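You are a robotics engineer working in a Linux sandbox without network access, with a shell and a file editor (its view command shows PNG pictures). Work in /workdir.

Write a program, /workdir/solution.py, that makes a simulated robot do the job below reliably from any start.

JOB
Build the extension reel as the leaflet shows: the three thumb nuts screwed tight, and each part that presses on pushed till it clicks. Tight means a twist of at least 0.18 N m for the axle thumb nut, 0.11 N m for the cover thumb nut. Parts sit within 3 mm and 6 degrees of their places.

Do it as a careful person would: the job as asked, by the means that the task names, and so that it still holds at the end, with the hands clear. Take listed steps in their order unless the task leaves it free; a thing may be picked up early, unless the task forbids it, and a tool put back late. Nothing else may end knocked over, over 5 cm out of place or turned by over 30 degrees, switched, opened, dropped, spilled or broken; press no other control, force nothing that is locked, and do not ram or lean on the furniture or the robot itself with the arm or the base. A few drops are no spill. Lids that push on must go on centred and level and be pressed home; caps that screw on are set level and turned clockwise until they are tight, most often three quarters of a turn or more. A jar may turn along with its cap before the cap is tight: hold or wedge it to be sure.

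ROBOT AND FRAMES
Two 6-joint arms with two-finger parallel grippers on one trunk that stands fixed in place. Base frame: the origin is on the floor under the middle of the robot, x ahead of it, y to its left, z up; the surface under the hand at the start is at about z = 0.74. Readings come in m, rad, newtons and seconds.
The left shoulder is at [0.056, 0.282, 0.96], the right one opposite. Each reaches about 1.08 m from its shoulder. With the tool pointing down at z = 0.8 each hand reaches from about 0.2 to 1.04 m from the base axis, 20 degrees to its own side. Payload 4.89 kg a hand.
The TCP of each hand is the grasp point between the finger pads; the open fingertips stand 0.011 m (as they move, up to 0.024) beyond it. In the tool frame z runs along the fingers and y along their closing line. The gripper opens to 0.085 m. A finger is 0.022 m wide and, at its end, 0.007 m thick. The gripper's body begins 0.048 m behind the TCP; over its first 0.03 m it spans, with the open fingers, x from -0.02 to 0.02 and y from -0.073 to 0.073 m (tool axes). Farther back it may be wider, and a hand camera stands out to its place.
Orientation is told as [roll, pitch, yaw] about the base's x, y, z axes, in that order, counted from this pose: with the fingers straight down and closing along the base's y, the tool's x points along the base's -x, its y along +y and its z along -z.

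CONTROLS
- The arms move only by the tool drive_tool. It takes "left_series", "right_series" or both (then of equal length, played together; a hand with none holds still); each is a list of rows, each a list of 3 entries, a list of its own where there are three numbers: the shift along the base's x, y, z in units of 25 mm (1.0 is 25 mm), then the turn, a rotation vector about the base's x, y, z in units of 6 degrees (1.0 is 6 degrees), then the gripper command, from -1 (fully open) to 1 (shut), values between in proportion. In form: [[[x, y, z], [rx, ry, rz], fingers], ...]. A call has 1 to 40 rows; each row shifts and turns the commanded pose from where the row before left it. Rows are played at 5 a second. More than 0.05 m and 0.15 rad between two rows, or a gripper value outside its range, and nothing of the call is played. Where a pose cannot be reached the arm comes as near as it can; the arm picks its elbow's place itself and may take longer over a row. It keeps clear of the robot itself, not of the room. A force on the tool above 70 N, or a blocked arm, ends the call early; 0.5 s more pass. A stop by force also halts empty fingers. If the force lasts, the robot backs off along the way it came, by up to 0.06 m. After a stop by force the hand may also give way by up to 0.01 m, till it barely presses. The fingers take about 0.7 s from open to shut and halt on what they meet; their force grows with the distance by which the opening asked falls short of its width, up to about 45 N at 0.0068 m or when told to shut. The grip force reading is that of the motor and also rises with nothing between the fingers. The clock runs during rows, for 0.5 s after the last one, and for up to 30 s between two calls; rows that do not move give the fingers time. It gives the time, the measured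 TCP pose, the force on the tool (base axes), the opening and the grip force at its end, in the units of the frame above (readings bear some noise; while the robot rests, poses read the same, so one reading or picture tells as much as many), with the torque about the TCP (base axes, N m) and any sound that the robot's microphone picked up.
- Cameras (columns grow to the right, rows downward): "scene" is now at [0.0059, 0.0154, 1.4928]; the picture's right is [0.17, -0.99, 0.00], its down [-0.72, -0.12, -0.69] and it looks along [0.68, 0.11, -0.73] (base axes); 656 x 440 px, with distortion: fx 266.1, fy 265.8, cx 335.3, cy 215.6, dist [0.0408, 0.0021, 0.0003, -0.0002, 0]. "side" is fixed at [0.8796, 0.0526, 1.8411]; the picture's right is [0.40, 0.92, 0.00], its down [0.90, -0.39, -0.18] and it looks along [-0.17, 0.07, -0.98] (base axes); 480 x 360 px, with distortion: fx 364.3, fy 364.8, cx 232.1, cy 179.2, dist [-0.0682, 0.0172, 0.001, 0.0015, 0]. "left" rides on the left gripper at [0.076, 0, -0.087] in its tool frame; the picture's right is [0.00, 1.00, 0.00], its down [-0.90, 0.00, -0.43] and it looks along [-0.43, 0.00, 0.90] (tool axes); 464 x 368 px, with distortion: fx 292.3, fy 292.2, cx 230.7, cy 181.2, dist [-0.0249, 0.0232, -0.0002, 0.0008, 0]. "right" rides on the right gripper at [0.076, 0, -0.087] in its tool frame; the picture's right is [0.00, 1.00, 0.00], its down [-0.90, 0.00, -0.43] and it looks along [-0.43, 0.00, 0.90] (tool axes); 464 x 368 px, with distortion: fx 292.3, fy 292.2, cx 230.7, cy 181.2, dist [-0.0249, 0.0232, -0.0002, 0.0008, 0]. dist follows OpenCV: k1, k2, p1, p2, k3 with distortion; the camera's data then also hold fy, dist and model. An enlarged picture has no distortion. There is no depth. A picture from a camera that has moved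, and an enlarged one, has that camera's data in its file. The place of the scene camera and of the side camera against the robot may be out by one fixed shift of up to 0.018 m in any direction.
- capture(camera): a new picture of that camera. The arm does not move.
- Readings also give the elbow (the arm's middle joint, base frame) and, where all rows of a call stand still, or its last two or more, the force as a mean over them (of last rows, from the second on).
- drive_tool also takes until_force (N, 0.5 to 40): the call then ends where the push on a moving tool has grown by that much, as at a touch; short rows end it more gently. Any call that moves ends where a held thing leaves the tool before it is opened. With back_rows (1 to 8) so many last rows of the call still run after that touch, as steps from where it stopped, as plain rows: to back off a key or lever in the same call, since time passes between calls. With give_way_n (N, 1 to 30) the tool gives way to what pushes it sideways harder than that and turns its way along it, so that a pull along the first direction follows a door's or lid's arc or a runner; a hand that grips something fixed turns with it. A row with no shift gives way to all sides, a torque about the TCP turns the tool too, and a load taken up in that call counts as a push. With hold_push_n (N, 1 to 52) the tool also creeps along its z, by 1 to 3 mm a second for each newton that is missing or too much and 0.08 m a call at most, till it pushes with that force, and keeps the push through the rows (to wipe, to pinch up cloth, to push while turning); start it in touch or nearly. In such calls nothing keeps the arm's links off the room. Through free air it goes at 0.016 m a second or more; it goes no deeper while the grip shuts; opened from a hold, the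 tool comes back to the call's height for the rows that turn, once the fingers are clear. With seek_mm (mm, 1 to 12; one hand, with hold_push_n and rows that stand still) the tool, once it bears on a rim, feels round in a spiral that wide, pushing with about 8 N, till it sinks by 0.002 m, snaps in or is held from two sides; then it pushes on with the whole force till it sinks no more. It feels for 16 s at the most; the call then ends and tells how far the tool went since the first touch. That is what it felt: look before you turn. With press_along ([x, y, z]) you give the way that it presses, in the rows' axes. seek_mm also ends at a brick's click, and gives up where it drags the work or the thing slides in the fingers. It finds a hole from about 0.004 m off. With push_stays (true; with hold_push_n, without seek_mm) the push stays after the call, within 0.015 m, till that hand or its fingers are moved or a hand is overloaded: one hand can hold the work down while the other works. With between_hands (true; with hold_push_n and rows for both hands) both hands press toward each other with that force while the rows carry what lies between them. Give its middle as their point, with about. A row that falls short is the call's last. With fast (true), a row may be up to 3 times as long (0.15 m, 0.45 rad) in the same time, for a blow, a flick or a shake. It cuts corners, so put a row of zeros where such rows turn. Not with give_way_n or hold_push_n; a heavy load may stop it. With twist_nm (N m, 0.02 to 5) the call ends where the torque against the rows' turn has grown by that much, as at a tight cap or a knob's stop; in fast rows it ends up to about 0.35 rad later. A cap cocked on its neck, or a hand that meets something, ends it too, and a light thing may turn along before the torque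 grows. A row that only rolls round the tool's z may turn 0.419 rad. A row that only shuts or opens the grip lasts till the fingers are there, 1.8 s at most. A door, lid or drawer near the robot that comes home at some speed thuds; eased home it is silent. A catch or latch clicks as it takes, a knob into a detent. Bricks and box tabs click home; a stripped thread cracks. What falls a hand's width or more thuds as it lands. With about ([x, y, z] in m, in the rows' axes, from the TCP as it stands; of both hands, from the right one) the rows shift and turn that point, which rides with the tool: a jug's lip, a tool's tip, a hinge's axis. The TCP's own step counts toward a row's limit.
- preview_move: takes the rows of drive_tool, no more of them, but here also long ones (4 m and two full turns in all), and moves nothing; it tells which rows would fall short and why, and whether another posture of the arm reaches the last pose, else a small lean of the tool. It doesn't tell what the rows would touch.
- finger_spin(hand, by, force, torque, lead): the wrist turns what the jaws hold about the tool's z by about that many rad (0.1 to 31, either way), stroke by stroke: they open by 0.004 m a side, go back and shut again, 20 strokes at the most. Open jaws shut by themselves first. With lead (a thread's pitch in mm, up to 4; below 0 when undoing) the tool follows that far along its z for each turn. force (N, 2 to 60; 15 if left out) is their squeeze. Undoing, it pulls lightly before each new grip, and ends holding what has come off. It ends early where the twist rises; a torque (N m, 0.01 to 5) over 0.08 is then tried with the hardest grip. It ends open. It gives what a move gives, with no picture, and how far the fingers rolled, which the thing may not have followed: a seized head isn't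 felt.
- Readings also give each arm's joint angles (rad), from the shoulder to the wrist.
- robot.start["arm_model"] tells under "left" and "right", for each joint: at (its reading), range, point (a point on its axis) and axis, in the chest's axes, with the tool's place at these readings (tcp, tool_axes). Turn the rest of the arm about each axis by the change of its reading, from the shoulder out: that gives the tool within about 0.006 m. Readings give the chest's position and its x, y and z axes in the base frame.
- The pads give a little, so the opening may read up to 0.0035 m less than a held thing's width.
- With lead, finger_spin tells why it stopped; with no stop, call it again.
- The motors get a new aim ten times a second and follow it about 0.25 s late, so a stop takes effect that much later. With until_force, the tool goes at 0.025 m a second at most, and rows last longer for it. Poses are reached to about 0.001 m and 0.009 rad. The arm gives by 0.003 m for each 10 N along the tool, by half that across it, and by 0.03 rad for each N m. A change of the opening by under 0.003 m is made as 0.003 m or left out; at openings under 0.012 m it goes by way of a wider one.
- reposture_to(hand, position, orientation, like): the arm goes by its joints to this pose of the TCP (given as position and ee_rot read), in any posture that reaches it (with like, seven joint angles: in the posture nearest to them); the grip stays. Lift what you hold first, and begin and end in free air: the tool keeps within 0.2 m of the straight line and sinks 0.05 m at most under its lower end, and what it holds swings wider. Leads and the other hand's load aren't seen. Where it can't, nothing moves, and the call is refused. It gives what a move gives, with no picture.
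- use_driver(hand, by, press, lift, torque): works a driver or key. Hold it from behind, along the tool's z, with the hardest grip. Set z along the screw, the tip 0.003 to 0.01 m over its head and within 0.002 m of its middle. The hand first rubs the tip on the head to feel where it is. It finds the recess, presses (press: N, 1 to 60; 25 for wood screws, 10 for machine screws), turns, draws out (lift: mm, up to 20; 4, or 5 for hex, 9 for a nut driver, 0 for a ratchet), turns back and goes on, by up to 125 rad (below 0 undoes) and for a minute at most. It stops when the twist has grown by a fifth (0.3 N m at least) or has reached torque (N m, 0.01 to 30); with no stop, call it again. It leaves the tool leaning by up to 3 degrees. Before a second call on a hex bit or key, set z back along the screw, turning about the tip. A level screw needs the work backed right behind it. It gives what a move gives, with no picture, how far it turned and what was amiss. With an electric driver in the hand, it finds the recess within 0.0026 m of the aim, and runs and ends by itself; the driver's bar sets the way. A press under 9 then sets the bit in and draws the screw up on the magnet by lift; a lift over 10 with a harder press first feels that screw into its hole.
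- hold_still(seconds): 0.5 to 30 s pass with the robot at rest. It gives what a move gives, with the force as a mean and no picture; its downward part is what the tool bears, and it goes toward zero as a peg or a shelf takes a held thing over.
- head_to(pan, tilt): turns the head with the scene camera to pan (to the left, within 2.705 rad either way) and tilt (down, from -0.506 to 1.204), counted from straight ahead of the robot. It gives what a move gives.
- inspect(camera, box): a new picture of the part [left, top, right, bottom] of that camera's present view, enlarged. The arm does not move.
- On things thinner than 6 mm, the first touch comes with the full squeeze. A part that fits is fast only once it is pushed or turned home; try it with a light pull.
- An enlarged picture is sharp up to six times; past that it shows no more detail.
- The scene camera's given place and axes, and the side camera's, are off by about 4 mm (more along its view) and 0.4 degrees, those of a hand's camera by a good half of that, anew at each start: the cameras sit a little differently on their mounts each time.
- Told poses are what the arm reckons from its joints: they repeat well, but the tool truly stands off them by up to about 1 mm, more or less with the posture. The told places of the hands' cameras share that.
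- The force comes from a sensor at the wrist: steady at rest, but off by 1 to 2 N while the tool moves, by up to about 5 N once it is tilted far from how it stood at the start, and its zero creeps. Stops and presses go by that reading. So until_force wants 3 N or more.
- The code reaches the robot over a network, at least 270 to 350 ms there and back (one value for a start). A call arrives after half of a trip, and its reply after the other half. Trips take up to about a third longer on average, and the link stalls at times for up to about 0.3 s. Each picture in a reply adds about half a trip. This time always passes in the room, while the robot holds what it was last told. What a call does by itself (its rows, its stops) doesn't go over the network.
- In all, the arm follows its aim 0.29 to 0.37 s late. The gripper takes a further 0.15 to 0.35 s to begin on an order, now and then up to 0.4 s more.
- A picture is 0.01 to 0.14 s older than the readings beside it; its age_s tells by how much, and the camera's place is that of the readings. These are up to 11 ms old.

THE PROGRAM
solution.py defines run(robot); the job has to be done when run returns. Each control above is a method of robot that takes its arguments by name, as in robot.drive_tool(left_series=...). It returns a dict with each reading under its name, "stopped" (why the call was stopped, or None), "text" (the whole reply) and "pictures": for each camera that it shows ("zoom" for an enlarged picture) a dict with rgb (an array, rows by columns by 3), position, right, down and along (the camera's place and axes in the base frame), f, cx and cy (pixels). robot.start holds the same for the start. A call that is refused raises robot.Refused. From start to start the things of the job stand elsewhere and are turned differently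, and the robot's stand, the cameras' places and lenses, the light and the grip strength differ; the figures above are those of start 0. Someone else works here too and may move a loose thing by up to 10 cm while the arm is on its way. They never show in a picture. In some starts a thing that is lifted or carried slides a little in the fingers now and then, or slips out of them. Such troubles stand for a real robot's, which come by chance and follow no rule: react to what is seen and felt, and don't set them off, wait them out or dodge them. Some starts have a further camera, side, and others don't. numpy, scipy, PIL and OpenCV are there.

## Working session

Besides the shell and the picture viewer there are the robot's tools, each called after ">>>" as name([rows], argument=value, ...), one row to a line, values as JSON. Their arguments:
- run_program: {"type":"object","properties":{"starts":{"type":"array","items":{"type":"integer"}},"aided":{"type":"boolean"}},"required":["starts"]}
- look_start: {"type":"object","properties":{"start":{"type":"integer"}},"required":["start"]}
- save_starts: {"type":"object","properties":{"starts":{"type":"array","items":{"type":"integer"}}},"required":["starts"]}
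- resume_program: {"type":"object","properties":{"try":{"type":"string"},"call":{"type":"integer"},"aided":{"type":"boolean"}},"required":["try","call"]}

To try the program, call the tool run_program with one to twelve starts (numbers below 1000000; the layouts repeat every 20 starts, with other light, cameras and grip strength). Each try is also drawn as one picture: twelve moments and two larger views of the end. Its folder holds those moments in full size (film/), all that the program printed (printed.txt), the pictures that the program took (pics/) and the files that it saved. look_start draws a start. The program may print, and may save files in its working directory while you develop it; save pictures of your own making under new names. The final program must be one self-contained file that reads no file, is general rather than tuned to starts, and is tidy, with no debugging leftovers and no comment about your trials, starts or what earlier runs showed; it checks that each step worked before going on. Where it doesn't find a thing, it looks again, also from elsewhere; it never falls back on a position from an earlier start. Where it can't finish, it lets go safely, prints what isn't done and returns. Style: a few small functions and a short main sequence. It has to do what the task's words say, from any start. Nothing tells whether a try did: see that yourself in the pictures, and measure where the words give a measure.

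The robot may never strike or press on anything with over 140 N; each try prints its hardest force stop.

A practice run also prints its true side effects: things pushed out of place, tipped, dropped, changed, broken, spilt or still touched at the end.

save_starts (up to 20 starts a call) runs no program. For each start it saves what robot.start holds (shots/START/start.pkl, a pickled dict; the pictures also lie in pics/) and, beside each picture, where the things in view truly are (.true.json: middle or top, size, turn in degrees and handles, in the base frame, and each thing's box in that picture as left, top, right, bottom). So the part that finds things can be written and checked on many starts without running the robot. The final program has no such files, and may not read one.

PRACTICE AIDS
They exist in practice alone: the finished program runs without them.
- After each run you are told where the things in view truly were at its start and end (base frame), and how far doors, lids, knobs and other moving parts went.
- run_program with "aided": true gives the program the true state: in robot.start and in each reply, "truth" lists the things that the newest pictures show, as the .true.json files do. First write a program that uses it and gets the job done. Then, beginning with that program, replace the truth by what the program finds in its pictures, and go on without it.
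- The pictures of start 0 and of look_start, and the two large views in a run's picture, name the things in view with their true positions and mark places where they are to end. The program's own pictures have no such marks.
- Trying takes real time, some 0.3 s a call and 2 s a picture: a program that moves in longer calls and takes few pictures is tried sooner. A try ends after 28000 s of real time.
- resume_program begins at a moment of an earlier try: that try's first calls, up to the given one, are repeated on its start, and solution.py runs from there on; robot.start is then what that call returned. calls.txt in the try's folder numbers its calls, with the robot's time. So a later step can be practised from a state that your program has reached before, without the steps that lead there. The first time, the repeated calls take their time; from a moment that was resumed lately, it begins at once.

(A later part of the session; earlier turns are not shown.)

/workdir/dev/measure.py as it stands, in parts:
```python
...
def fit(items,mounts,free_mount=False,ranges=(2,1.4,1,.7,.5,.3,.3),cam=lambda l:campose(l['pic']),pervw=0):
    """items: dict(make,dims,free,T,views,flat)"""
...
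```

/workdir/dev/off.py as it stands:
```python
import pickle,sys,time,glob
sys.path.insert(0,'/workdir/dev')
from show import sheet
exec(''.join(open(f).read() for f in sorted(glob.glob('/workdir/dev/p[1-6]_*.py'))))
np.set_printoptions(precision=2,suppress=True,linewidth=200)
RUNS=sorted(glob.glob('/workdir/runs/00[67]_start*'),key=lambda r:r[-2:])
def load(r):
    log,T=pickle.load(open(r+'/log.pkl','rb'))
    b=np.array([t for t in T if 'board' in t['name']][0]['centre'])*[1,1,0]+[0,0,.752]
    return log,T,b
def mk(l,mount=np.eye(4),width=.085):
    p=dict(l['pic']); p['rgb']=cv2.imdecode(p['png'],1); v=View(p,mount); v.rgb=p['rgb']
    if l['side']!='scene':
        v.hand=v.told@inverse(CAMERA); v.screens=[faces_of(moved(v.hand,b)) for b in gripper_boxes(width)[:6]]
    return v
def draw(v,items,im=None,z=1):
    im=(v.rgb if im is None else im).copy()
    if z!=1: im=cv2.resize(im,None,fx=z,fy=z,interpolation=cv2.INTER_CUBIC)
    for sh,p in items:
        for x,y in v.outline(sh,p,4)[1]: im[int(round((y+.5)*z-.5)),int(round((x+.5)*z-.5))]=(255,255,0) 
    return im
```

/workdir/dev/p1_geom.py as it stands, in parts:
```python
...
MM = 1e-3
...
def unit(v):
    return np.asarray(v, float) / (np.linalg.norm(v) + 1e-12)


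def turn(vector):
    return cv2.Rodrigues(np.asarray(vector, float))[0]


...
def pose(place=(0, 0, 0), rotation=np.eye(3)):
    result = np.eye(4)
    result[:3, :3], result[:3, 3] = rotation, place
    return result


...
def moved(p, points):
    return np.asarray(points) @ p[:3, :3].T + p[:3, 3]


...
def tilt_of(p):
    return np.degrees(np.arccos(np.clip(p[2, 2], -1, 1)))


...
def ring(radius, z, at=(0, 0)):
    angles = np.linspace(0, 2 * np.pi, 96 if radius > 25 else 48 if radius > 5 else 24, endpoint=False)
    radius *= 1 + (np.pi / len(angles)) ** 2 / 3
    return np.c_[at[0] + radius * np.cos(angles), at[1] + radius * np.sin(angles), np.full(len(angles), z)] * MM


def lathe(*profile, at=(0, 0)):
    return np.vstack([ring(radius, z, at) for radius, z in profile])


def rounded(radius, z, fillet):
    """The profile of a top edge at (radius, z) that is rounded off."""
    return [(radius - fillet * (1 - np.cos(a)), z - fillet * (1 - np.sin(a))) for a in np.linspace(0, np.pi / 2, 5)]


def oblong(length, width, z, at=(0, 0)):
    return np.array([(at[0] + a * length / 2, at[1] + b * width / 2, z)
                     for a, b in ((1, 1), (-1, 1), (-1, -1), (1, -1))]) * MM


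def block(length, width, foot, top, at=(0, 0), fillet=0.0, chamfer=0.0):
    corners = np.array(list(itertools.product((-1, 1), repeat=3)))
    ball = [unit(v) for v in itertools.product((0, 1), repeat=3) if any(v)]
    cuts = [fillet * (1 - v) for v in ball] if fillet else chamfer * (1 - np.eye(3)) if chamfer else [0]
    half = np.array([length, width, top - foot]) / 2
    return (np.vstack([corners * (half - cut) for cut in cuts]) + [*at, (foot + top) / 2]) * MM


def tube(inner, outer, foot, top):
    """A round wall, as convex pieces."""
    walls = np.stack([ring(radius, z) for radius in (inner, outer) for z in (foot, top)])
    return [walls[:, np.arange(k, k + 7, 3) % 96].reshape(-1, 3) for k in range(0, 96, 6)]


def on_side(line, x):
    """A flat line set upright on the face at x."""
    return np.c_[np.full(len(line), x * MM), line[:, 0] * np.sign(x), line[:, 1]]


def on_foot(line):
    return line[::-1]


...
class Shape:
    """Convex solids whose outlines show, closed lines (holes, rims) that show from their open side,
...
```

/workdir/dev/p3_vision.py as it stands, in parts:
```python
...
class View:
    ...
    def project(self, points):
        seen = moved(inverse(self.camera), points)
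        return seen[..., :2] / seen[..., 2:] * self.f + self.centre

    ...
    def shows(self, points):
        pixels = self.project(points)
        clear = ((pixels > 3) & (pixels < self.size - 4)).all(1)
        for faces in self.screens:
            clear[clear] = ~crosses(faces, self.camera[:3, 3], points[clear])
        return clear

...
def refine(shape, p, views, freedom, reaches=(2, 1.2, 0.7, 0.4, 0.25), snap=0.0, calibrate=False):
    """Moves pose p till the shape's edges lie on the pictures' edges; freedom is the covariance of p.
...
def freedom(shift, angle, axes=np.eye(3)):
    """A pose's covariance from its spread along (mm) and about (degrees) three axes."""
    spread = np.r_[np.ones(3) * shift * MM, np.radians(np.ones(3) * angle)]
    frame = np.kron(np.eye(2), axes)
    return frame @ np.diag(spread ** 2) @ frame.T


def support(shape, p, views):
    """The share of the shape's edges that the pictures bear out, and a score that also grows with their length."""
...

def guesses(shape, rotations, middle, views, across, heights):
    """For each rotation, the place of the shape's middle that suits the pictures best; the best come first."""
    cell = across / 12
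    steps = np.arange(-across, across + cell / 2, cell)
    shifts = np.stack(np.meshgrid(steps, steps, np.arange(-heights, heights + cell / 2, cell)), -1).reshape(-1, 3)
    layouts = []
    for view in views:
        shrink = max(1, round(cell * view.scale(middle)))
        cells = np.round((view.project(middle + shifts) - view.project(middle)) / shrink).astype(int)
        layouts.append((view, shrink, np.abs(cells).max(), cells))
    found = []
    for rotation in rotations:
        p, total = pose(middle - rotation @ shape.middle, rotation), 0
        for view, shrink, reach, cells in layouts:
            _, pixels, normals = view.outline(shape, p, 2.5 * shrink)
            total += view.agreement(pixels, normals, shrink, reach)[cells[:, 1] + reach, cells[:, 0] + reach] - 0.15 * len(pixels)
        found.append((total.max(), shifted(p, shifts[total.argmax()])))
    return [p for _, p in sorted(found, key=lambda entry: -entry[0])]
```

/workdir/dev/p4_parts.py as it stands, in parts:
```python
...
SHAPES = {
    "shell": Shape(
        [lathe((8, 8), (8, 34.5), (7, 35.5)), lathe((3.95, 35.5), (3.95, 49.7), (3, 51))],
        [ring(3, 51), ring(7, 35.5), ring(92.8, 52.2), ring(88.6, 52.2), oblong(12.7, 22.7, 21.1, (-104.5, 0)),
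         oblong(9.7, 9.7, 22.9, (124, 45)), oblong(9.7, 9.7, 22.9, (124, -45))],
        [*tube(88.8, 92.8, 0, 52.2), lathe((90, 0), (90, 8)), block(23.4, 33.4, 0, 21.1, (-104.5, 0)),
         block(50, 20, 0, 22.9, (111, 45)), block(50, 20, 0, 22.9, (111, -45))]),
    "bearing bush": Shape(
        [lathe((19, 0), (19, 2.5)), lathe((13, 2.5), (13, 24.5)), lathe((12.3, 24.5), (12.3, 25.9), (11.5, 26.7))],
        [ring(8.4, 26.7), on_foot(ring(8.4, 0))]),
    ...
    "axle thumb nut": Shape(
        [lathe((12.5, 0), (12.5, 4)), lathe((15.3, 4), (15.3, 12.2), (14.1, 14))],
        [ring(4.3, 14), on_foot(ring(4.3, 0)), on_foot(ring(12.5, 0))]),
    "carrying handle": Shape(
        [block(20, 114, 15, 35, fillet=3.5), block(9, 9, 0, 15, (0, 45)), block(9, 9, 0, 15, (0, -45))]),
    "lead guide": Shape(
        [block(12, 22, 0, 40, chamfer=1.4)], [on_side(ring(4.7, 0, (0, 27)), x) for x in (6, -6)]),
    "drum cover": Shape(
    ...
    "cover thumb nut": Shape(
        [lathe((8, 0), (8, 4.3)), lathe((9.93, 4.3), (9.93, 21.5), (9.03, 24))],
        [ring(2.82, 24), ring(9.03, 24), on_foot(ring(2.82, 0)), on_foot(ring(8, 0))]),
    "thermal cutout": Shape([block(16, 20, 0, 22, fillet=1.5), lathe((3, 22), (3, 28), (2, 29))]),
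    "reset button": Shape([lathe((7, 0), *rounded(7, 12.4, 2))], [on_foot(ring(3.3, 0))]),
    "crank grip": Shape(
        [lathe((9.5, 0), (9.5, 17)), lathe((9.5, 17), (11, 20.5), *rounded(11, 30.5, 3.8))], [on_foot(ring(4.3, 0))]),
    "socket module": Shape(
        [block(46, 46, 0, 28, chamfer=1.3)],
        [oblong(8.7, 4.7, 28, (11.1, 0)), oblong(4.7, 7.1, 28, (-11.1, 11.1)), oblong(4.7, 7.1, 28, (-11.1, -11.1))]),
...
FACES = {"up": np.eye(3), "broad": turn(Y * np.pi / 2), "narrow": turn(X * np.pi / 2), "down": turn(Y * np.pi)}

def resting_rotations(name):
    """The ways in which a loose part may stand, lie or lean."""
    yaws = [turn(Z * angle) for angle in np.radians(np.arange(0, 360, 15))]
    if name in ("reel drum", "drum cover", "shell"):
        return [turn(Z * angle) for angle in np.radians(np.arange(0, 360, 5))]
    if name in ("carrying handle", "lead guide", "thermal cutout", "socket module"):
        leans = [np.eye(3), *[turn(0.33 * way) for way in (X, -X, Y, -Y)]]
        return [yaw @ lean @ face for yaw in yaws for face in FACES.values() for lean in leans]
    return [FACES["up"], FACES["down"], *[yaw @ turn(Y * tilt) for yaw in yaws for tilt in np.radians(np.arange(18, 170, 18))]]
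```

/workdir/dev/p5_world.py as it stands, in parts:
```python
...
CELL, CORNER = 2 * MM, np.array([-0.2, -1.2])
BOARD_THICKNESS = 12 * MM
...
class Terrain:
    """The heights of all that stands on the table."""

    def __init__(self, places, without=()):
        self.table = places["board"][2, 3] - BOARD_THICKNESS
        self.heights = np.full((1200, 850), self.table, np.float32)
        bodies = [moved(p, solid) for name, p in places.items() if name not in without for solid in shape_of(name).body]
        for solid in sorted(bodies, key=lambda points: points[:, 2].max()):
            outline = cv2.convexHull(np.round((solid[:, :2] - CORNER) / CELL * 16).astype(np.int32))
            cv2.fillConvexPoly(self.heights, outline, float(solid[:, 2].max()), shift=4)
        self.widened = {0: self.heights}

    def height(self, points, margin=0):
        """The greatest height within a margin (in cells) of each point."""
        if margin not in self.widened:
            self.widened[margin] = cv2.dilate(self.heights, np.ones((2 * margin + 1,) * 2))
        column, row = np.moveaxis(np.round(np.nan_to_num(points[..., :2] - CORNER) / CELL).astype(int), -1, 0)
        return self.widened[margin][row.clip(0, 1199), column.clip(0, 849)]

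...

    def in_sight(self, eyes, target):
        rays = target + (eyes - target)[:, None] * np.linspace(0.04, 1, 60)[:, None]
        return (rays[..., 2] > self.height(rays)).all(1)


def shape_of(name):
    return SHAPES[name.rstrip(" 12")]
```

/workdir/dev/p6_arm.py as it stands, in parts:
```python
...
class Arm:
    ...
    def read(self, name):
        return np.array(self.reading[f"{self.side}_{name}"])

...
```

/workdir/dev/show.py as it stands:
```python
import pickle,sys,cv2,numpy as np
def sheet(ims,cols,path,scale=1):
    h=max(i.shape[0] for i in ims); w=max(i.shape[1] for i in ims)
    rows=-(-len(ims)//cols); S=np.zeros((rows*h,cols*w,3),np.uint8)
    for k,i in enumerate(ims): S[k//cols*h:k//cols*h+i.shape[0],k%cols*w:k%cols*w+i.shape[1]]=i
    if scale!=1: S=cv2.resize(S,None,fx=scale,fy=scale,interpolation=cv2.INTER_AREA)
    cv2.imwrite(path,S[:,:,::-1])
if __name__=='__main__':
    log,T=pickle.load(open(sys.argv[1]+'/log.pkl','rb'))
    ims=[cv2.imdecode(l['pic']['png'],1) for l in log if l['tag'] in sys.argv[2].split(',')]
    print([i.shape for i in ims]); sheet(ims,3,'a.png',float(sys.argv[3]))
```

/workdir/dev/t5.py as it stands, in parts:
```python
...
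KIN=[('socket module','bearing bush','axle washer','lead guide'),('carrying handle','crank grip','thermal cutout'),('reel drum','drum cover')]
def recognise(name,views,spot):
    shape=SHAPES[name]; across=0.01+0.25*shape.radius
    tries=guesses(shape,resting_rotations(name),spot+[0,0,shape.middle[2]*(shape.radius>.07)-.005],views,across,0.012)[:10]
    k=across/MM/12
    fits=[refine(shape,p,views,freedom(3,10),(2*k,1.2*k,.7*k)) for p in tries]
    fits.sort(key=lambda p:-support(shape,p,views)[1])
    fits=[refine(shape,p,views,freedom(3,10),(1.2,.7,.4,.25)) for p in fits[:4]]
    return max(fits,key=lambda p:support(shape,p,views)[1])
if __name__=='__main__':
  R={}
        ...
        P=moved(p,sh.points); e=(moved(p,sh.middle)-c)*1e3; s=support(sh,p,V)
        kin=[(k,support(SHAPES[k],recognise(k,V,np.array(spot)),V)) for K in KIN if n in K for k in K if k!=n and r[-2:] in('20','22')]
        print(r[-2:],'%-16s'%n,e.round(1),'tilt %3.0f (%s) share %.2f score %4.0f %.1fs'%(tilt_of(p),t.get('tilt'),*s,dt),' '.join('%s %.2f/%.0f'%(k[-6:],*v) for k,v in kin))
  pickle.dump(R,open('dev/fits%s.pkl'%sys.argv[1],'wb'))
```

```bash
cd /workdir; python3 - <<'E'
s=open('dev/p4_parts.py').read()
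a=s.index('def resting_rotations')
s=s[:a]+'''def resting_rotations(name):
    """The ways in which a loose part may stand, lie or lean, each turned to all sides."""
    if name in ("reel drum", "drum cover"):
        return [[turn(Z * angle) for angle in np.radians(np.arange(0, 360, 5))]]
    yaws = [turn(Z * angle) for angle in np.radians(np.arange(0, 360, 15))]
    if name in ("carrying handle", "lead guide", "thermal cutout", "socket module"):
        leans = [np.eye(3), *[turn(0.33 * way) for way in (X, -X, Y, -Y)]]
        return [[yaw @ lean @ face for yaw in yaws] for face in FACES.values() for lean in leans]
    return [[FACES["up"]], [FACES["down"]], *[[yaw @ turn(Y * tilt) for yaw in yaws] for tilt in np.radians(np.arange(18, 170, 18))]]


def recognise(name, views, spot, across):
    """The pose near the spot in which the part suits the pictures best."""
    shape, fine = shape_of(name), freedom(3, 10)
    size = across / 12 / MM

    def best(poses, reaches, count):
        fits = [refine(shape, p, views, fine, reaches) for p in poses]
        return sorted(fits, key=lambda p: -support(shape, p, views)[1])[:count]

    tries = [guess(shape, group, spot, views, across, 0.012) for group in resting_rotations(name)]
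    p = best(best(tries, (2 * size, 1.2 * size, 0.7 * size), 3), (1.2, 0.7, 0.4), 1)[0]
    flips = [turn(vector * np.pi) for vector in (0 * Z, X, Y, Z, Z / 2, -Z / 2)]
    return best([p @ pose(shape.middle - flip @ shape.middle, flip) for flip in flips], (2, 1.2, 0.7, 0.4, 0.25), 1)[0]
'''
open('dev/p4_parts.py','w').write(s)
s=open('dev/p3_vision.py').read()
s=s.replace('''def guesses(shape, rotations, middle, views, across, heights):
    """For each rotation, the place of the shape's middle that suits the pictures best; the best come first."""''','''def guess(shape, rotations, middle, views, across, heights):
    """The rotation, and the place near this middle, that suit the pictures best."""''').replace("    return [p for _, p in sorted(found, key=lambda entry: -entry[0])]","    return max(found, key=lambda entry: entry[0])[1]")
open('dev/p3_vision.py','w').write(s)
s=open('dev/t5.py').read()
a=s.index('def recognise'); b=s.index("if __name__")
s=s[:a]+'''rec0=recognise
def recognise(name,views,spot):
    sh=SHAPES[name]; return rec0(name,views,spot+[0,0,sh.middle[2]*(sh.radius>.07)-.005],0.01+0.25*sh.radius)
'''+s[b:]
s=s.replace(" and r[-2:] in('20','22')"," and 0")
s=s.replace("        print(r[-2:],'%-16s'","        if abs(tilt_of(p)-t['tilt'])>3 and 'washer' not in n or s[0]<.62 or dt>2.5: print(r[-2:],'%-16s'")
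open('dev/t5.py','w').write(s)
E
export OMP_NUM_THREADS=1 OPENBLAS_NUM_THREADS=1; (python3 dev/t5.py 0 > o0.txt & python3 dev/t5.py 1 > o1.txt; wait); cat o0.txt o1.txt | sort -k2,3 -s | sed 's/  */ /g'
cat > dev/m9.py <<'E'
exec(open('/workdir/dev/off.py').read())
import measure
cal=pickle.load(open('dev/cal.pkl','rb')); R={**pickle.load(open('dev/fits0.pkl','rb')),**pickle.load(open('dev/fits1.pkl','rb'))}
def rblock(l,w,a,b,f,at=(0,0)):
    corners=np.array(list(itertools.product((-1,1),repeat=3))); ball=[unit(v) for v in itertools.product((0,1,2),repeat=3) if 2 in v]
    return (np.vstack([corners*(np.array([l,w,b-a])/2-f*(1-v)) for v in ball])+[*at,(a+b)/2])*MM
M={
'carrying handle':(lambda l,w,a,b,f,ll,lw,y:Shape([rblock(l,w,a,b,f),block(ll,lw,0,a,(0,y)),block(ll,lw,0,a,(0,-y))]),dict(l=19,w=114,a=15,b=35,f=4,ll=9,lw=9,y=45)),
'axle thumb nut':(lambda rc,hc,r,h1,rt,h,rh:Shape([lathe((rc,0),(rc,hc)),lathe((r,hc),(r,h1),(rt,h))],[ring(rh,h),on_foot(ring(rh,0)),on_foot(ring(rc,0))]),dict(rc=12.5,hc=4,r=15.3,h1=12.2,rt=14.1,h=14,rh=4.3)),
'cover thumb nut':(lambda rc,hc,r,h1,rt,h,rh:Shape([lathe((rc,0),(rc,hc)),lathe((r,hc),(r,h1),(rt,h))],[ring(rh,h),ring(rt,h),on_foot(ring(rh,0)),on_foot(ring(rc,0))]),dict(rc=8,hc=4.3,r=9.93,h1=21.5,rt=9.03,h=24,rh=2.82)),
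'lead guide':(lambda l,w,h,c,rh,zh:Shape([block(l,w,0,h,chamfer=c)],[on_side(ring(rh,0,(0,zh)),x) for x in (l/2,-l/2)]),dict(l=12,w=22,h=40,c=1.4,rh=4.7,zh=27)),
'thermal cutout':(lambda l,w,h,f,r,t,rt:Shape([rblock(l,w,0,h,f),lathe((r,h),(r,t-1),(rt,t))]),dict(l=16,w=20,h=22,f=1.5,r=3,t=29,rt=2)),
'reset button':(lambda r,h,f,rh:Shape([lathe((r,0),*rounded(r,h,f))],[on_foot(ring(rh,0))]),dict(r=7,h=12.4,f=2,rh=3.3)),
'crank grip':(lambda r,h0,R,h1,h,f,rh:Shape([lathe((r,0),(r,h0)),lathe((r,h0),(R,h1),*rounded(R,h,f))],[on_foot(ring(rh,0))]),dict(r=9.5,h0=17,R=11,h1=20.5,h=30.5,f=3.8,rh=4.3)),
'socket module':(lambda l,w,h,c,a,b,x,d,e,u,v:Shape([block(l,w,0,h,chamfer=c)],[oblong(a,b,h,(x,0)),oblong(d,e,h,(-u,v)),oblong(d,e,h,(-u,-v))]),dict(l=46,w=46,h=28,c=1.3,a=8.7,b=4.7,x=11.1,d=4.7,e=7.1,u=11.1,v=11.1)),
'bearing bush':(lambda rf,hf,r,h0,r1,h1,r2,h,rh:Shape([lathe((rf,0),(rf,hf)),lathe((r,hf),(r,h0)),lathe((r1,h0),(r1,h1),(r2,h))],[ring(rh,h),on_foot(ring(rh,0))]),dict(rf=19,hf=2.5,r=13,h0=24.5,r1=12.3,h1=25.9,r2=11.5,h=26.7,rh=8.4)),
'axle washer':(lambda r,h,rh:Shape([lathe((r,0),(r,h))],[ring(rh,h),on_foot(ring(rh,0))]),dict(r=15.5,h=1.8,rh=4.3)),
}
acc={}
for r in RUNS:
    log,T,b=load(r)
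    for (rr,tag),p in R.items():
        if rr!=r or tag[0] not in M: continue
        L=[l for l in log if l['tag']==tag]
        for l in L: l['pic']['rgb']=cv2.imdecode(l['pic']['png'],1)
        mk_,d=M[tag[0]]; it=dict(make=mk_,dims=dict(d),free=list(d),T=p,views=L,name=tag[0])
        measure.fit([it],{L[0]['side']:cal[r,L[0]['side']][0]},ranges=(1.2,1,.7,.7,.5,.5,.3,.3))
        t=[t for t in T if tuple(t['centre'])==tag[1]][0]
        acc.setdefault(tag[0],[]).append([*it['dims'].values(),it['med'],t['tilt']]); acc.setdefault('size '+tag[0],t['size'])
for n,(f,d) in M.items():
    a=np.array(acc[n]); print(n,acc['size '+n],' '.join('%s=%.2f±%.2f'%(k,np.median(a[:,i]),a[:,i].std()) for i,k in enumerate([*d,'med'])))
    ly=a[(a[:,-1]>30)]
    if 0<len(ly)<len(a): print('     lying',np.median(ly,0))
E
python3 dev/m9.py
```

```text
20 carrying handle [ 0.5 -1.1 -2.1] tilt 86 (90) share 0.62 score 373 1.8s 
23 carrying handle [-1.5 -1.9 -1.1] tilt 107 (102) share 0.61 score 333 1.8s 
26 carrying handle [ 2.5 -0.2 -2.2] tilt 7 (0) share 0.78 score 388 1.8s 
37 carrying handle [-0.6 0.6 -1.5] tilt 90 (87) share 0.63 score 331 2.0s 
22 carrying handle [ 0.9 0.8 -1.5] tilt 7 (0) share 0.81 score 414 2.0s 
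28 carrying handle [ 0. -0.6 -1.8] tilt 95 (90) share 0.66 score 374 1.8s 
39 crank grip [ 1.2 0.5 -0.2] tilt 87 (86) share 0.60 score 262 1.2s 
30 reset button [ 0.6 1.6 -0.3] tilt 3 (0) share 0.94 score 312 0.9s 
22 reset button [-0.1 1. -0.6] tilt 3 (0) share 0.94 score 316 0.8s Traceback (most recent call last):
  File "/workdir/dev/m9.py", line 27, in <module>
    measure.fit([it],{L[0]['side']:cal[r,L[0]['side']][0]},ranges=(1.2,1,.7,.7,.5,.5,.3,.3))
    ~~~~~~~~~~~^^^^^^^^^^^^^^^^^^^^^^^^^^^^^^^^^^^^^^^^^^^^^^^^^^^^^^^^^^^^^^^^^^^^^^^^^^^^^
  File "/workdir/dev/measure.py", line 48, in fit
    s2=it['make'](**{**it['dims'],k:it['dims'][k]+0.01}); dV.append((np.vstack(s2.solids+s2.lines)-V)/0.01)
                                                                     ~~~~~~~~~~~~~~~~~~~~~~~~~~~~~^~
ValueError: operands could not be broadcast together with shapes (312,3) (288,3) 
```

```bash
cd /workdir; sed -i 's/^acc={}/def ring(radius,z,at=(0,0)):\n    a=np.linspace(0,2*np.pi,48,endpoint=False); radius*=1+(np.pi\/48)**2\/3; return np.c_[at[0]+radius*np.cos(a),at[1]+radius*np.sin(a),np.full(48,z)]*MM\nacc={}/' dev/m9.py; python3 dev/m9.py
```

```text
carrying handle [0.114, 0.02, 0.035] l=19.71±0.59 w=113.54±0.43 a=15.10±0.23 b=34.60±0.24 f=4.90±0.31 ll=8.53±0.72 lw=8.80±0.15 y=44.97±0.07 med=0.24±0.07
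     lying [ 19.893 113.491  15.057  34.571   4.898   8.457   8.735  44.987   0.214  90.   ]
axle thumb nut [0.031, 0.031, 0.014] rc=12.61±0.24 hc=3.92±0.20 r=15.11±0.11 h1=12.73±0.27 rt=14.21±0.19 h=13.83±0.15 rh=4.30±0.04 med=0.80±0.17
     lying [12.443  4.181 15.284 12.395 13.947 14.066  4.261  0.389 41.   ]
cover thumb nut [0.02, 0.02, 0.024] rc=7.40±0.39 hc=4.20±0.84 r=9.85±0.39 h1=20.26±1.31 rt=9.02±0.06 h=24.60±0.51 rh=2.76±0.02 med=0.38±0.11
     lying [ 8.03   4.051  9.941 22.704  8.919 24.038  2.763  0.408 90.   ]
lead guide [0.022, 0.012, 0.04] l=12.04±0.34 w=21.20±0.23 h=38.95±0.29 c=0.74±0.26 rh=4.63±0.04 zh=26.54±0.14 med=0.30±0.06
thermal cutout [0.02, 0.016, 0.029] l=16.10±0.38 w=19.79±0.29 h=21.85±0.26 f=1.60±0.50 r=2.97±0.07 t=28.90±0.33 rt=1.93±0.39 med=0.30±0.07
reset button [0.014, 0.014, 0.012] r=6.92±0.04 h=12.39±0.25 f=2.11±0.37 rh=3.30±0.00 med=0.28±0.06
     lying [ 7.031 12.287  2.129  3.3    0.359 90.   ]
crank grip [0.022, 0.022, 0.031] r=9.31±0.10 h0=17.41±0.19 R=10.80±0.08 h1=21.12±0.27 h=30.76±0.23 f=3.98±0.35 rh=4.32±0.47 med=0.36±0.06
socket module [0.046, 0.046, 0.028] l=45.42±0.10 w=45.43±0.10 h=27.79±0.34 c=0.97±0.22 a=8.60±0.08 b=4.61±0.06 x=11.06±0.08 d=4.59±0.07 e=7.01±0.06 u=11.15±0.11 v=11.10±0.05 med=0.26±0.05
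bearing bush [0.038, 0.036, 0.027] rf=18.89±0.04 hf=0.88±0.59 r=12.89±0.03 h0=23.13±0.67 r1=12.86±0.17 h1=23.11±0.78 r2=11.60±0.04 h=24.81±0.56 rh=8.35±0.02 med=0.35±0.07
axle washer [0.032, 0.03, 0.002] r=15.49±0.05 h=0.09±0.76 rh=4.28±0.02 med=0.30±0.08
```

```bash
cd /workdir; python3 - <<'E'
import re
s=open('dev/p1_geom.py').read()
s=s.replace("ball = [unit(v) for v in itertools.product((0, 1), repeat=3) if any(v)]","ball = [unit(v) for v in itertools.product((0, 1, 2), repeat=3) if 2 in v]")
open('dev/p1_geom.py','w').write(s)
s=open('dev/p4_parts.py').read()
s=s.replace("lathe((13, 2.5), (13, 24.5)), lathe((12.3, 24.5), (12.3, 25.9), (11.5, 26.7))]","lathe((12.95, 2.5), (12.95, 25.1), (11.6, 26.7))]")
s=s.replace("lathe((15.3, 4), (15.3, 12.2), (14.1, 14))","lathe((15.25, 4), (15.25, 12.5), (14.1, 14))")
s=s.replace("block(20, 114, 15, 35, fillet=3.5), block(9, 9, 0, 15, (0, 45)), block(9, 9, 0, 15, (0, -45))]","block(20, 114, 15, 35, fillet=5), *[block(8.9, 8.9, 0, 15, (0, y)) for y in (45, -45)]]")
s=s.replace("block(12, 22, 0, 40, chamfer=1.4)], [on_side(ring(4.7, 0","block(12, 22, 0, 40, fillet=2)], [on_side(ring(4.65, 0")
s=s.replace("(9.93, 21.5), (9.03, 24))],\n        [ring(2.82, 24), ring(9.03, 24), on_foot(ring(2.82, 0))","(9.93, 22.4), (9, 24))],\n        [ring(2.78, 24), ring(9, 24), on_foot(ring(2.78, 0))").replace("lathe((8, 0), (8, 4.3)), lathe((9.93, 4.3)","lathe((8, 0), (8, 4)), lathe((9.93, 4)")
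s=s.replace("block(16, 20, 0, 22, fillet=1.5)","block(16, 20, 0, 22, fillet=1.8)")
s=s.replace("lathe((9.5, 0), (9.5, 17)), lathe((9.5, 17), (11, 20.5), *rounded(11, 30.5, 3.8))","lathe((9.4, 0), (9.4, 17.3)), lathe((9.4, 17.3), (10.9, 21), *rounded(10.9, 30.7, 4))")
s=s.replace("block(46, 46, 0, 28, chamfer=1.3)","block(46, 46, 0, 28, fillet=2.5)")
open('dev/p4_parts.py','w').write(s)
s=open('dev/t5.py').read()
s=s.replace("if abs(tilt_of(p)-t['tilt'])>3 and 'washer' not in n or s[0]<.62 or dt>2.5:","if abs(tilt_of(p)-t['tilt'])>3 and 'washer' not in n or s[0]<.62 or dt>2.5 or 'handle' in n:")
open('dev/t5.py','w').write(s)
E
export OMP_NUM_THREADS=1 OPENBLAS_NUM_THREADS=1; (python3 dev/t5.py 0 > o0.txt & python3 dev/t5.py 1 > o1.txt; wait); cat o0.txt o1.txt | sort -k2,3 -s | sed 's/  */ /g'; python3 - <<'E'
import pickle
log,T=pickle.load(open('/workdir/runs/006_start26/log.pkl','rb'))
print([t for t in T if 'shell' in t['name']])
E
```

```text
20 carrying handle [ 0.2 -1.2 -0.7] tilt 88 (90) share 0.66 score 395 1.5s 
23 carrying handle [-1.4 -0.8 -0.7] tilt 102 (102) share 0.73 score 440 1.5s 
26 carrying handle [ 1.3 -0.2 -0.8] tilt 2 (0) share 0.81 score 435 1.4s 
30 carrying handle [ 0.7 1.1 -1.5] tilt 85 (83) share 0.69 score 400 1.5s 
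37 carrying handle [-0.5 0.6 -1. ] tilt 88 (87) share 0.66 score 365 1.7s 
22 carrying handle [-0.1 1. -0.7] tilt 2 (0) share 0.84 score 464 1.5s 
24 carrying handle [ 0.5 0.3 -1. ] tilt 90 (90) share 0.74 score 449 1.3s 
28 carrying handle [-0.3 -0.4 -1.3] tilt 91 (90) share 0.71 score 398 1.4s 
35 carrying handle [-0.1 -0.8 -1.2] tilt 90 (90) share 0.74 score 441 1.5s 
39 carrying handle [ 1.4 0.6 -1.3] tilt 90 (90) share 0.74 score 453 1.5s 
39 crank grip [ 1.2 0.4 -0.3] tilt 86 (86) share 0.62 score 272 0.8s 
30 reset button [ 0.6 1.6 -0.3] tilt 3 (0) share 0.94 score 312 0.7s 
22 reset button [-0.1 1. -0.6] tilt 3 (0) share 0.94 score 316 0.6s 
[{'name': 'reel shell', 'centre': [0.803, 0.03, 0.778], 'size': [0.187, 0.254, 0.053], 'yaw': -90.0, 'tilt': 0, 'foot_top_z': [0.752, 0.805]}]
```

```bash
cd /workdir; python3 - <<'E'
s=open('dev/p4_parts.py').read()
a=s.index('    "shell": Shape('); b=s.index('    "bearing bush"')
s=s[:a]+'''    "shell": Shape(
        [lathe((8, 8.5), (8, 35.1), (7, 36.1)), lathe((3.95, 36.1), (3.95, 50.3), (3, 51.6))],
        [ring(3, 51.6), ring(7, 36.1), ring(92.8, 52.8), ring(88.6, 52.8), oblong(12.7, 22.7, 21.7, (-104.5, 0)),
         *[oblong(9.7, 9.7, 23.5, (124, y)) for y in (45, -45)]],
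        [*tube(88.8, 92.8, 0, 52.8), lathe((90, 0), (90, 8.5)), block(23.4, 33.4, 0, 21.7, (-104.5, 0)),
         *[block(50, 20, 0, 23.5, (111, y)) for y in (45, -45)]]),
'''+s[b:]
a=s.index('FACES = ')
s=s[:a]+'''AXLE_TOP = np.array([0, 0, 51.6]) * MM
WHITE, GREY, BLACK, ORANGE = (0.5, 0.03, -0.05), (0.2, 0.02, 0), (-0.9, 0.03, -0.02), (-0.3, 0.72, -0.3)
BLUE, BRASS, RED = (-0.2, -0.35, 0.41), (-0.4, 0.24, -0.72), (-0.4, 1.0, -0.1)


@dataclass(frozen=True)
class Part:
    """How a part looks, is held and is fitted; lengths are in mm."""
    tint: tuple          # log brightness, red and blue against the board's grey
    alike: int           # in how many turns about its z it fits the same
    widths: tuple        # across x and across y where the pads bear; 0 where they may not
    zone: tuple          # the heights between which the pads bear
    base: str            # what it goes onto
    seat: tuple          # where its foot ends there
    entry: float         # how far above the seat it first meets something
    finish: str          # "lay", "press" or "screw"
    pitch: float = 0.0
    twist: float = 0.0


ROUND = 24
PARTS = {
    "bearing bush": Part(WHITE, ROUND, (0, 26), (9, 25), "shell", (0, 0, 8.5), 27.6, "press"),
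    "reel drum": Part(ORANGE, 2, (0, 35), (9, 22), "shell", (0, 0, 11), 24, "press"),
    "axle washer": Part(WHITE, ROUND, (0, 31), (0, 1.8), "shell", (0, 0, 36.1), 15.5, "lay"),
    "axle thumb nut": Part(BLUE, ROUND, (0, 30.5), (5.5, 12.5), "shell", (0, 0, 37.9), 13.7, "screw", 1.25, 0.18),
    "carrying handle": Part(BLACK, 2, (20, 0), (21, 30), "shell", (124, 0, 8.5), 15, "press"),
    "lead guide": Part(GREY, 2, (12, 22), (22, 38), "shell", (-104.5, 0, 8), 13.7, "press"),
    "drum cover": Part(ORANGE, 1, (54.2, 54.2), (9, 19), "reel drum", (0, 0, 41.8), 15.2, "press"),
    "cover thumb nut 1": Part(BRASS, ROUND, (0, 19.9), (13, 22), "reel drum", (56, 0, 46.3), 10.7, "screw", 0.8, 0.11),
    "cover thumb nut 2": Part(BRASS, ROUND, (0, 19.9), (13, 22), "reel drum", (-56, 0, 46.3), 10.7, "screw", 0.8, 0.11),
    "thermal cutout": Part(BLACK, 2, (16, 20), (11, 20), "drum cover", (0, 66.2, 4.5), 9.5, "press"),
    "reset button": Part(RED, ROUND, (0, 14), (3, 10), "thermal cutout", (0, 0, 22), 7, "press"),
    "crank grip": Part(BLACK, ROUND, (0, 21.8), (15, 27), "drum cover", (0, -70, 4.5), 16.5, "press"),
    "socket module": Part(WHITE, 1, (46, 46), (18, 26), "drum cover", (0, 0, 4.5), 15.5, "press"),
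}
'''+s[a:]
s=s.replace('''def resting_rotations''','''def shape_of(name):
    return SHAPES[name.rstrip(" 12")]


def resting_rotations''',1)
s=s.replace('''    if name in ("carrying handle", "lead guide", "thermal cutout", "socket module"):''','''    if PARTS[name].alike != ROUND:''').replace('''    if name in ("reel drum", "drum cover"):''','''    if PARTS[name].tint == ORANGE:''')
open('dev/p4_parts.py','w').write(s)
s=open('dev/p5_world.py').read()
s=s[:s.index('\n\ndef shape_of')]
s=s.replace('''    def in_sight(self, eyes, target):
        rays = target + (eyes - target)[:, None] * np.linspace(0.04, 1, 60)[:, None]
        return (rays[..., 2] > self.height(rays)).all(1)''','''    def in_sight(self, eyes, targets):
        rays = targets[..., None, :] + (eyes - targets)[..., None, :] * np.linspace(0.2, 1, 30)[:, None] ** 2
        return (rays[..., 2] > self.height(rays)).all(-1)''')
s+='''

class Chart:
    """The colours of the work place seen from above, for telling where a part may lie."""

    def __init__(self, places, terrain, views):
        self.points = moved(places["board"], np.mgrid[-0.19:0.3:CELL, -0.6:0.6:CELL, :1].transpose(3, 1, 2, 0)[0])
        self.points[..., 2] = terrain.height(self.points)
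        bare = np.abs(self.points[..., 2] - places["board"][2, 3]) < MM
        above = self.points + 6 * MM * Z
        layers = []
        for view in views:
            seen = view.shows(above.reshape(-1, 3)).reshape(bare.shape)
            seen[seen] = terrain.in_sight(view.camera[:3, 3], above[seen])
            logs = cv2.remap(np.log(view.image + 8), view.project(above).astype(np.float32), None, cv2.INTER_LINEAR)
            tints = np.dstack([logs.mean(2), logs[..., 0] - logs[..., 1], logs[..., 2] - logs[..., 1]])
            grey = seen & bare & (np.abs(tints[..., 1]) < 0.2)
            if grey.sum() > 500:
                layers.append(np.where(seen[..., None], tints - np.median(tints[grey], axis=0), np.nan))
        self.layers = np.array(layers)
        self.open = terrain.height(self.points, 3) < terrain.table + 0.055
        self.open |= np.linalg.norm(self.points[..., :2] - places["shell"][:2, 3], axis=2) < 0.14

    def spots(self, name, places):
        """Yields the spots that look most like the part, leaving out those that known things account for."""
        tint, radius = PARTS[name].tint, min(shape_of(name).radius, 0.06)
        spread = np.array([0.1 if tint == GREY else 0.25 if tint == WHITE else 0.5, 0.13, 0.13])
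        likeness = np.exp(-0.5 * (((self.layers - tint) / spread) ** 2).sum(-1))
        likeness = np.nansum(likeness, axis=0) / np.isfinite(likeness).sum(0).clip(1)
        alike = {key: p for key, p in places.items() if akin(tint, PARTS[key].tint if key in PARTS else BLACK)}
        alike = {key: p for key, p in alike.items() if key not in ("board", "leaflet")}
        likeness *= self.open & (Terrain(alike, 0).height(self.points, 3) == 0)
        blobs = cv2.GaussianBlur(likeness, (0, 0), radius / CELL / 2) - cv2.GaussianBlur(likeness, (0, 0), radius / CELL * 1.5)
        while blobs.max() > 0.04:
            spot = self.points[np.unravel_index(blobs.argmax(), blobs.shape)]
            blobs[np.linalg.norm(self.points[..., :2] - spot[:2], axis=2) < max(radius, 0.02)] = 0
            yield spot


def akin(tint, other):
    return tint == other or {tint, other} == {WHITE, GREY}
'''
s=s.replace('''    def __init__(self, places, without=()):
        self.table = places["board"][2, 3] - BOARD_THICKNESS
        self.heights = np.full((1200, 850), self.table, np.float32)
        bodies = [moved(p, solid) for name, p in places.items() if name not in without for solid in shape_of(name).body]''','''    def __init__(self, places, table):
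        self.table = table
        self.heights = np.full((1200, 850), table, np.float32)
        bodies = [moved(p, solid) for name, p in places.items() for solid in shape_of(name).body]''')
open('dev/p5_world.py','w').write(s)
E
cat > dev/t7.py <<'E'
exec(open('/workdir/dev/off.py').read())
cal=pickle.load(open('dev/cal.pkl','rb')); W=pickle.load(open('dev/places.pkl','rb')); R={**pickle.load(open('dev/fits0.pkl','rb')),**pickle.load(open('dev/fits1.pkl','rb'))}
order=sorted(PARTS,key=lambda n:(PARTS[n].tint==GREY,-shape_of(n).radius))
for r in RUNS:
    log,T,b=load(r); t0=time.time(); V=[mk(l,cal[r,l['side']][0]) for l in log if l['tag']=='survey']
    places=dict(W[r]); ch=Chart(places,Terrain(places,.74),V); left={tag:p for (rr,tag),p in R.items() if rr==r}; out=[]
    for n in order:
        if n in places: continue
        for k,s in enumerate(ch.spots(n,places)):
            hit=[(np.linalg.norm(s[:2]-np.array(tag[1][:2])),tag) for tag in left if akin(PARTS[n].tint,PARTS[tag[0] if tag[0] in PARTS else tag[0]+' 1'].tint)]
            d,tag=min(hit)
            if d<.012+.25*SHAPES[tag[0]].radius:
                nm=n if n.startswith(tag[0]) else tag[0]; places[nm]=left.pop(tag)
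                out.append('%s%.0f'%(n.split()[-1][:3]+'>'+nm.split()[-1][:3] if nm!=n else '',d*1e3))
                if nm==n: break
            else: out.append('MISS(%s %s %.0f)'%(n[-6:],((s-b)[:2]*1e3).round(),d*1e3))
            if k>4: break
        if n not in places: out.append('LOST '+n)
    print(r[-2:],' '.join(out),'%.1fs'%(time.time()-t0))
E
python3 dev/t7.py
```

```text
20 17 25 14 7 MISS(g bush [189. 120.] 283) MISS(g bush [183. -92.] 473) MISS(g bush [185.  20.] 369) MISS(g bush [ 181. -180.] 557) MISS(g bush [191. 208.] 216) bus>was1 LOST bearing bush 4 2 4 10 3 0 MISS( guide [127.  -2.] 430) MISS( guide [ 121. -146.] 574) MISS( guide [ 115. -124.] 552) MISS( guide [121.  88.] 340) MISS( guide [ 129. -168.] 596) MISS( guide [ 119. -100.] 528) LOST lead guide 1.7s
22 31 MISS(l drum [ 26. 204.] 38) 28 25 9 MISS(g bush [ 189. -102.] 464) MISS(g bush [ 187. -190.] 552) MISS(g bush [190. 194.] 169) MISS(g bush [190. 110.] 253) MISS(g bush [187.   6.] 356) bus>was4 LOST bearing bush 2 2 2 2 3 1 MISS( guide [ 117. -136.] 502) MISS( guide [ -41. -139.] 547) MISS( guide [ 125. -158.] 523) MISS( guide [ 123. -114.] 479) MISS( guide [-113.  375.] 131) MISS( guide [ -55. -157.] 569) LOST lead guide 1.8s
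23 29 30 4 7 MISS(g bush [ 192. -183.] 562) MISS(g bush [192. -95.] 478) MISS(g bush [193. 121.] 283) MISS(g bush [193. 205.] 219) MISS(g bush [190.  17.] 374) MISS(g bush [190. -71.] 455) LOST bearing bush cut>gri3 3 2 MISS(washer [ 192. -185.] 564) MISS(washer [193. 207.] 217) MISS(washer [193. 127.] 278) MISS(washer [192. -99.] 482) MISS(washer [191. 107.] 294) MISS(washer [190. -79.] 462) LOST axle washer 6 3 2 MISS( guide [ 114. -129.] 492) MISS( guide [ 120. -107.] 471) MISS( guide [ -38. -142.] 452) MISS( guide [ 120. -151.] 515) MISS( guide [-15. 376.] 53) MISS( guide [  92. -134.] 488) LOST lead guide 1.7s
24 33 MISS(l drum [-192.  238.] 83) 31 16 4 MISS(g bush [190. 106.] 147) MISS(g bush [ 190. -108.] 360) MISS(g bush [190. 194.] 61) MISS(g bush [188.   6.] 246) MISS(g bush [ 190. -194.] 446) MISS(g bush [188. -84.] 336) LOST bearing bush 1 2 1 MISS(washer [190. 194.] 61) MISS(washer [190. 112.] 141) MISS(washer [ 190. -194.] 446) MISS(washer [ 190. -114.] 366) MISS(washer [190.   8.] 244) MISS(washer [188.  92.] 160) LOST axle washer 9 9 1 MISS( guide [ 122. -112.] 366) MISS( guide [ -42. -142.] 445) 5 1.8s
26 29 32 MISS(handle [ -96. -346.] 29) MISS(handle [-106. -288.] 33) MISS(handle [ -38. -355.] 28) MISS(handle [ 78. -95.] 289) MISS(handle [ 83. 101.] 463) MISS(handle [-93. 156.] 477) LOST carrying handle 14 MISS(g bush [185. 105.] 293) MISS(g bush [ 190. -111.] 416) MISS(g bush [ 190. -193.] 473) MISS(g bush [185. 195.] 221) MISS(g bush [185.   7.] 348) bus>was1 LOST bearing bush 3 1 1 9 2 1 MISS( guide [ 116. -117.] 367) MISS( guide [-14. 377.] 73) MISS( guide [116. 375.] 77) MISS( guide [-76. 377.] 131) MISS( guide [ 122. -139.] 387) MISS( guide [ -48. -141.] 308) LOST lead guide 1.7s
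28 31 32 22 7 MISS(g bush [190. 121.] 282) MISS(g bush [ 178. -177.] 553) MISS(g bush [194. 209.] 217) MISS(g bush [182. -93.] 473) MISS(g bush [184.  21.] 368) MISS(g bush [180. -69.] 450) LOST bearing bush 1 3 0 MISS(washer [ 178. -179.] 555) MISS(washer [194. 209.] 217) MISS(washer [190. 127.] 277) MISS(washer [188. 107.] 293) MISS(washer [182. -97.] 477) MISS(washer [186.  23.] 367) LOST axle washer 3 2 1 MISS( guide [ 110. -125.] 488) MISS( guide [ 120. -147.] 511) MISS( guide [ 116. -103.] 467) MISS( guide [ -40. -141.] 486) MISS( guide [ 128. -169.] 534) MISS( guide [116. 375.] 81) LOST lead guide 1.7s
30 26 MISS(l drum [ 22. 192.] 36) 24 23 1 MISS(g bush [196. 120.] 287) MISS(g bush [ 189. -178.] 557) MISS(g bush [195.  24.] 369) MISS(g bush [196. 210.] 215) MISS(g bush [193. -90.] 474) bus>was1 LOST bearing bush 3 6 4 3 4 1 MISS( guide [ 119. -126.] 521) MISS( guide [ 125. -148.] 544) MISS( guide [ 125. -104.] 500) MISS( guide [ 119. -308.] 703) MISS( guide [ 131. -170.] 566) MISS( guide [  97. -132.] 526) LOST lead guide 1.7s
35 25 5 19 6 MISS(g bush [ 195. -110.] 494) MISS(g bush [184. 106.] 292) MISS(g bush [190.   4.] 386) MISS(g bush [ 201. -196.] 578) MISS(g bush [180. 194.] 218) bus>was1 LOST bearing bush cut>gri3 3 2 7 6 3 MISS( guide [ -37. -142.] 568) MISS( guide [116.  98.] 310) MISS( guide [110. 120.] 288) MISS( guide [ 119. -100.] 509) MISS( guide [ 113. -124.] 532) MISS( guide [ 88. 114.] 295) LOST lead guide 1.6s
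37 28 34 3 11 MISS(g bush [ 182. -145.] 486) MISS(g bush [184. 155.] 191) MISS(g bush [182.  55.] 288) MISS(g bush [182. -57.] 399) MISS(g bush [184. 241.] 111) bus>was3 LOST bearing bush 4 2 1 4 7 2 MISS( guide [ 114. -126.] 466) MISS( guide [ 120. -148.] 488) MISS( guide [ 120. -104.] 444) MISS( guide [  92. -132.] 473) MISS( guide [ -42. -142.] 512) MISS( guide [ 128. -170.] 509) LOST lead guide 1.6s
39 28 30 13 8 MISS(g bush [191. 106.] 296) MISS(g bush [191. 194.] 226) MISS(g bush [ 188. -192.] 570) MISS(g bush [ 187. -104.] 486) MISS(g bush [187.   8.] 381) 7 2 2 3 MISS(washer [191. 194.] 226) MISS(washer [ 188. -194.] 572) MISS(washer [189. 112.] 290) MISS(washer [ 187. -104.] 486) MISS(washer [191.  92.] 308) MISS(washer [187.   8.] 381) LOST axle washer 8 3 0 MISS( guide [ -50. -133.] 497) MISS( guide [  82. -137.] 496) MISS( guide [ 110. -163.] 525) MISS( guide [123. -93.] 458) MISS( guide [121. 131.] 241) MISS( guide [ 118. -281.] 643) LOST lead guide 1.8s
```

```bash
cd /workdir; python3 - <<'E'
s=open('dev/p5_world.py').read()
s=s[:s.index('class Chart')]+'''class Chart:
    """The colours of the work place seen from above, for telling where a part may lie."""

    def __init__(self, places, terrain, views):
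        self.points = moved(places["board"], np.mgrid[-0.19:0.3:CELL, -0.6:0.6:CELL, :1].transpose(3, 1, 2, 0)[0])
        self.points[..., 2] = terrain.height(self.points)
        self.open = ~self.covered({"leaflet": places["leaflet"]}, 6) & ~self.covered({"board": places["board"]}, 3, terrain.table + 0.05)
        bare = np.abs(self.points[..., 2] - places["board"][2, 3]) < MM
        above = self.points + 6 * MM * Z
        self.tints, self.contrasts = [], []
        for view in views:
            seen = view.shows(above.reshape(-1, 3)).reshape(bare.shape)
            seen[seen] = terrain.in_sight(view.camera[:3, 3], above[seen])
            logs = cv2.remap(np.log(view.image + 8), view.project(above).astype(np.float32), None, cv2.INTER_LINEAR)
            ground = cv2.medianBlur((logs * 45).astype(np.uint8), 41) / 45
            tints = np.dstack([logs.mean(2), logs[..., 0] - logs[..., 1], logs[..., 2] - logs[..., 1]])
            grey = seen & bare & (np.abs(tints[..., 1]) < 0.2)
            if grey.sum() > 500:
                self.tints.append(np.where(seen[..., None], tints - np.median(tints[grey], axis=0), np.nan))
                self.contrasts.append(1 - np.exp(-((logs - ground) ** 2).mean(2) / 0.15 ** 2))

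    def covered(self, places, margin, over=0.0):
        return Terrain(places, 0).height(self.points, margin) > over

    def spots(self, name, places):
        """Yields the spots that look most like the part, leaving out those that known things account for."""
        tint, radius = PARTS[name].tint, shape_of(name).radius
        spread = np.array([0.25 if tint in (GREY, WHITE) else 0.5, 0.13, 0.13])
        likeness = np.exp(-0.5 * (((np.array(self.tints) - tint) / spread) ** 2).sum(-1))
        likeness *= 1 if tint == ORANGE else np.array(self.contrasts)
        likeness = np.nansum(likeness, axis=0) / np.isfinite(likeness).sum(0).clip(1)
        known = {key: p for key, p in places.items() if key in PARTS and akin(tint, PARTS[key].tint) or key == "shell" and tint == BLACK}
        likeness *= self.open & ~self.covered(known, 4)
        blobs = cv2.GaussianBlur(likeness, (0, 0), radius / CELL / 2) - cv2.GaussianBlur(likeness, (0, 0), radius / CELL * 1.5)
        while blobs.max() > 0.03:
            spot = self.points[np.unravel_index(blobs.argmax(), blobs.shape)]
            spot=np.r_[spot,blobs.max()] # DEV
            blobs[np.linalg.norm(self.points[..., :2] - spot[:2], axis=2) < max(radius, 0.02)] = 0
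            yield spot


def akin(tint, other):
    return tint == other or {tint, other} == {WHITE, GREY}
'''
open('dev/p5_world.py','w').write(s)
s=open('dev/t7.py').read()
s=s.replace("d<.012+.25*","d<.01+.4*").replace("((s-b)[:2]*1e3).round(),d*1e3))","((s[:3]-b)[:2]*1e3).round(),s[3]*100))").replace("d*1e3))\n                if nm","d*1e3)+'/%.0f'%(s[3]*100))\n                if nm").replace("if k>4","if k>1")
open('dev/t7.py','w').write(s)
E
python3 dev/t7.py
```

```text
20 9/34 7/33 14/22 7/50 bus>was1/34 1/25 2/39 2/36 4/19 10/25 3/21 0/22 MISS( guide [125.  -2.] 50) MISS( guide [ 129. -288.] 45) MISS( guide [ 129. -170.] 45) LOST lead guide 1.9s
22 16/42 12/29 25/22 9/44 bus>was2/30 5/27 2/32 2/31 2/52 2/23 3/18 1/34 MISS( guide [ 129. -164.] 45) 3/41 1.7s
23 16/41 12/34 3/17 7/48 bus>was1/28 4/23 cut>gri3/46 3/41 2/41 6/26 3/20 2/35 MISS( guide [ 128. -167.] 44) MISS( guide [ 128. -289.] 41) MISS( guide [126. -85.] 39) LOST lead guide 1.7s
24 21/40 MISS(l drum [-192.  238.] 37) 8/30 20/17 4/45 bus>was1/31 5/26 cut>gri2/44 1/43 1/43 9/27 9/25 1/13 MISS( guide [126.  -2.] 43) MISS( guide [ 128. -130.] 39) 5/39 1.7s
26 14/43 18/36 MISS(handle [ -94. -354.] 21) 23/15 12/44 bus>was2/36 4/27 cut>gri1/45 3/32 1/39 9/28 2/21 1/26 MISS( guide [ 128. -165.] 41) MISS( guide [125.  -1.] 40) MISS( guide [ 128. -287.] 38) LOST lead guide 1.7s
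28 17/43 15/36 29/17 7/49 bus>was1/32 bus>gui4/27 4/26 cut>gri3/35 1/26 0/23 3/36 2/17 1/37 1.5s
30 17/44 19/37 18/24 1/51 bus>was1/35 6/29 3/45 4/43 4/27 3/38 4/22 1/30 MISS( guide [ 129. -164.] 44) MISS( guide [ 129. -284.] 44) MISS( guide [127.  -0.] 40) LOST lead guide 1.7s
35 14/40 7/35 27/17 6/48 bus>was1/36 4/25 cut>gri3/36 3/34 2/48 7/30 6/29 3/22 MISS( guide [126.  -0.] 48) MISS( guide [ 127. -166.] 44) MISS( guide [127. -80.] 38) LOST lead guide 1.6s
37 17/44 18/34 9/16 11/39 bus>was1/34 8/28 cut>gri2/45 4/40 1/48 4/34 7/30 2/34 MISS( guide [ 126. -164.] 45) MISS( guide [ 127. -286.] 41) MISS( guide [ -34. -140.] 41) LOST lead guide 1.6s
39 10/44 12/34 7/18 8/48 5/30 2/43 2/33 3/41 2/35 8/26 3/20 0/31 MISS( guide [127.  -1.] 45) MISS( guide [ 124. -231.] 43) MISS( guide [129. 165.] 41) LOST lead guide 1.8s
```

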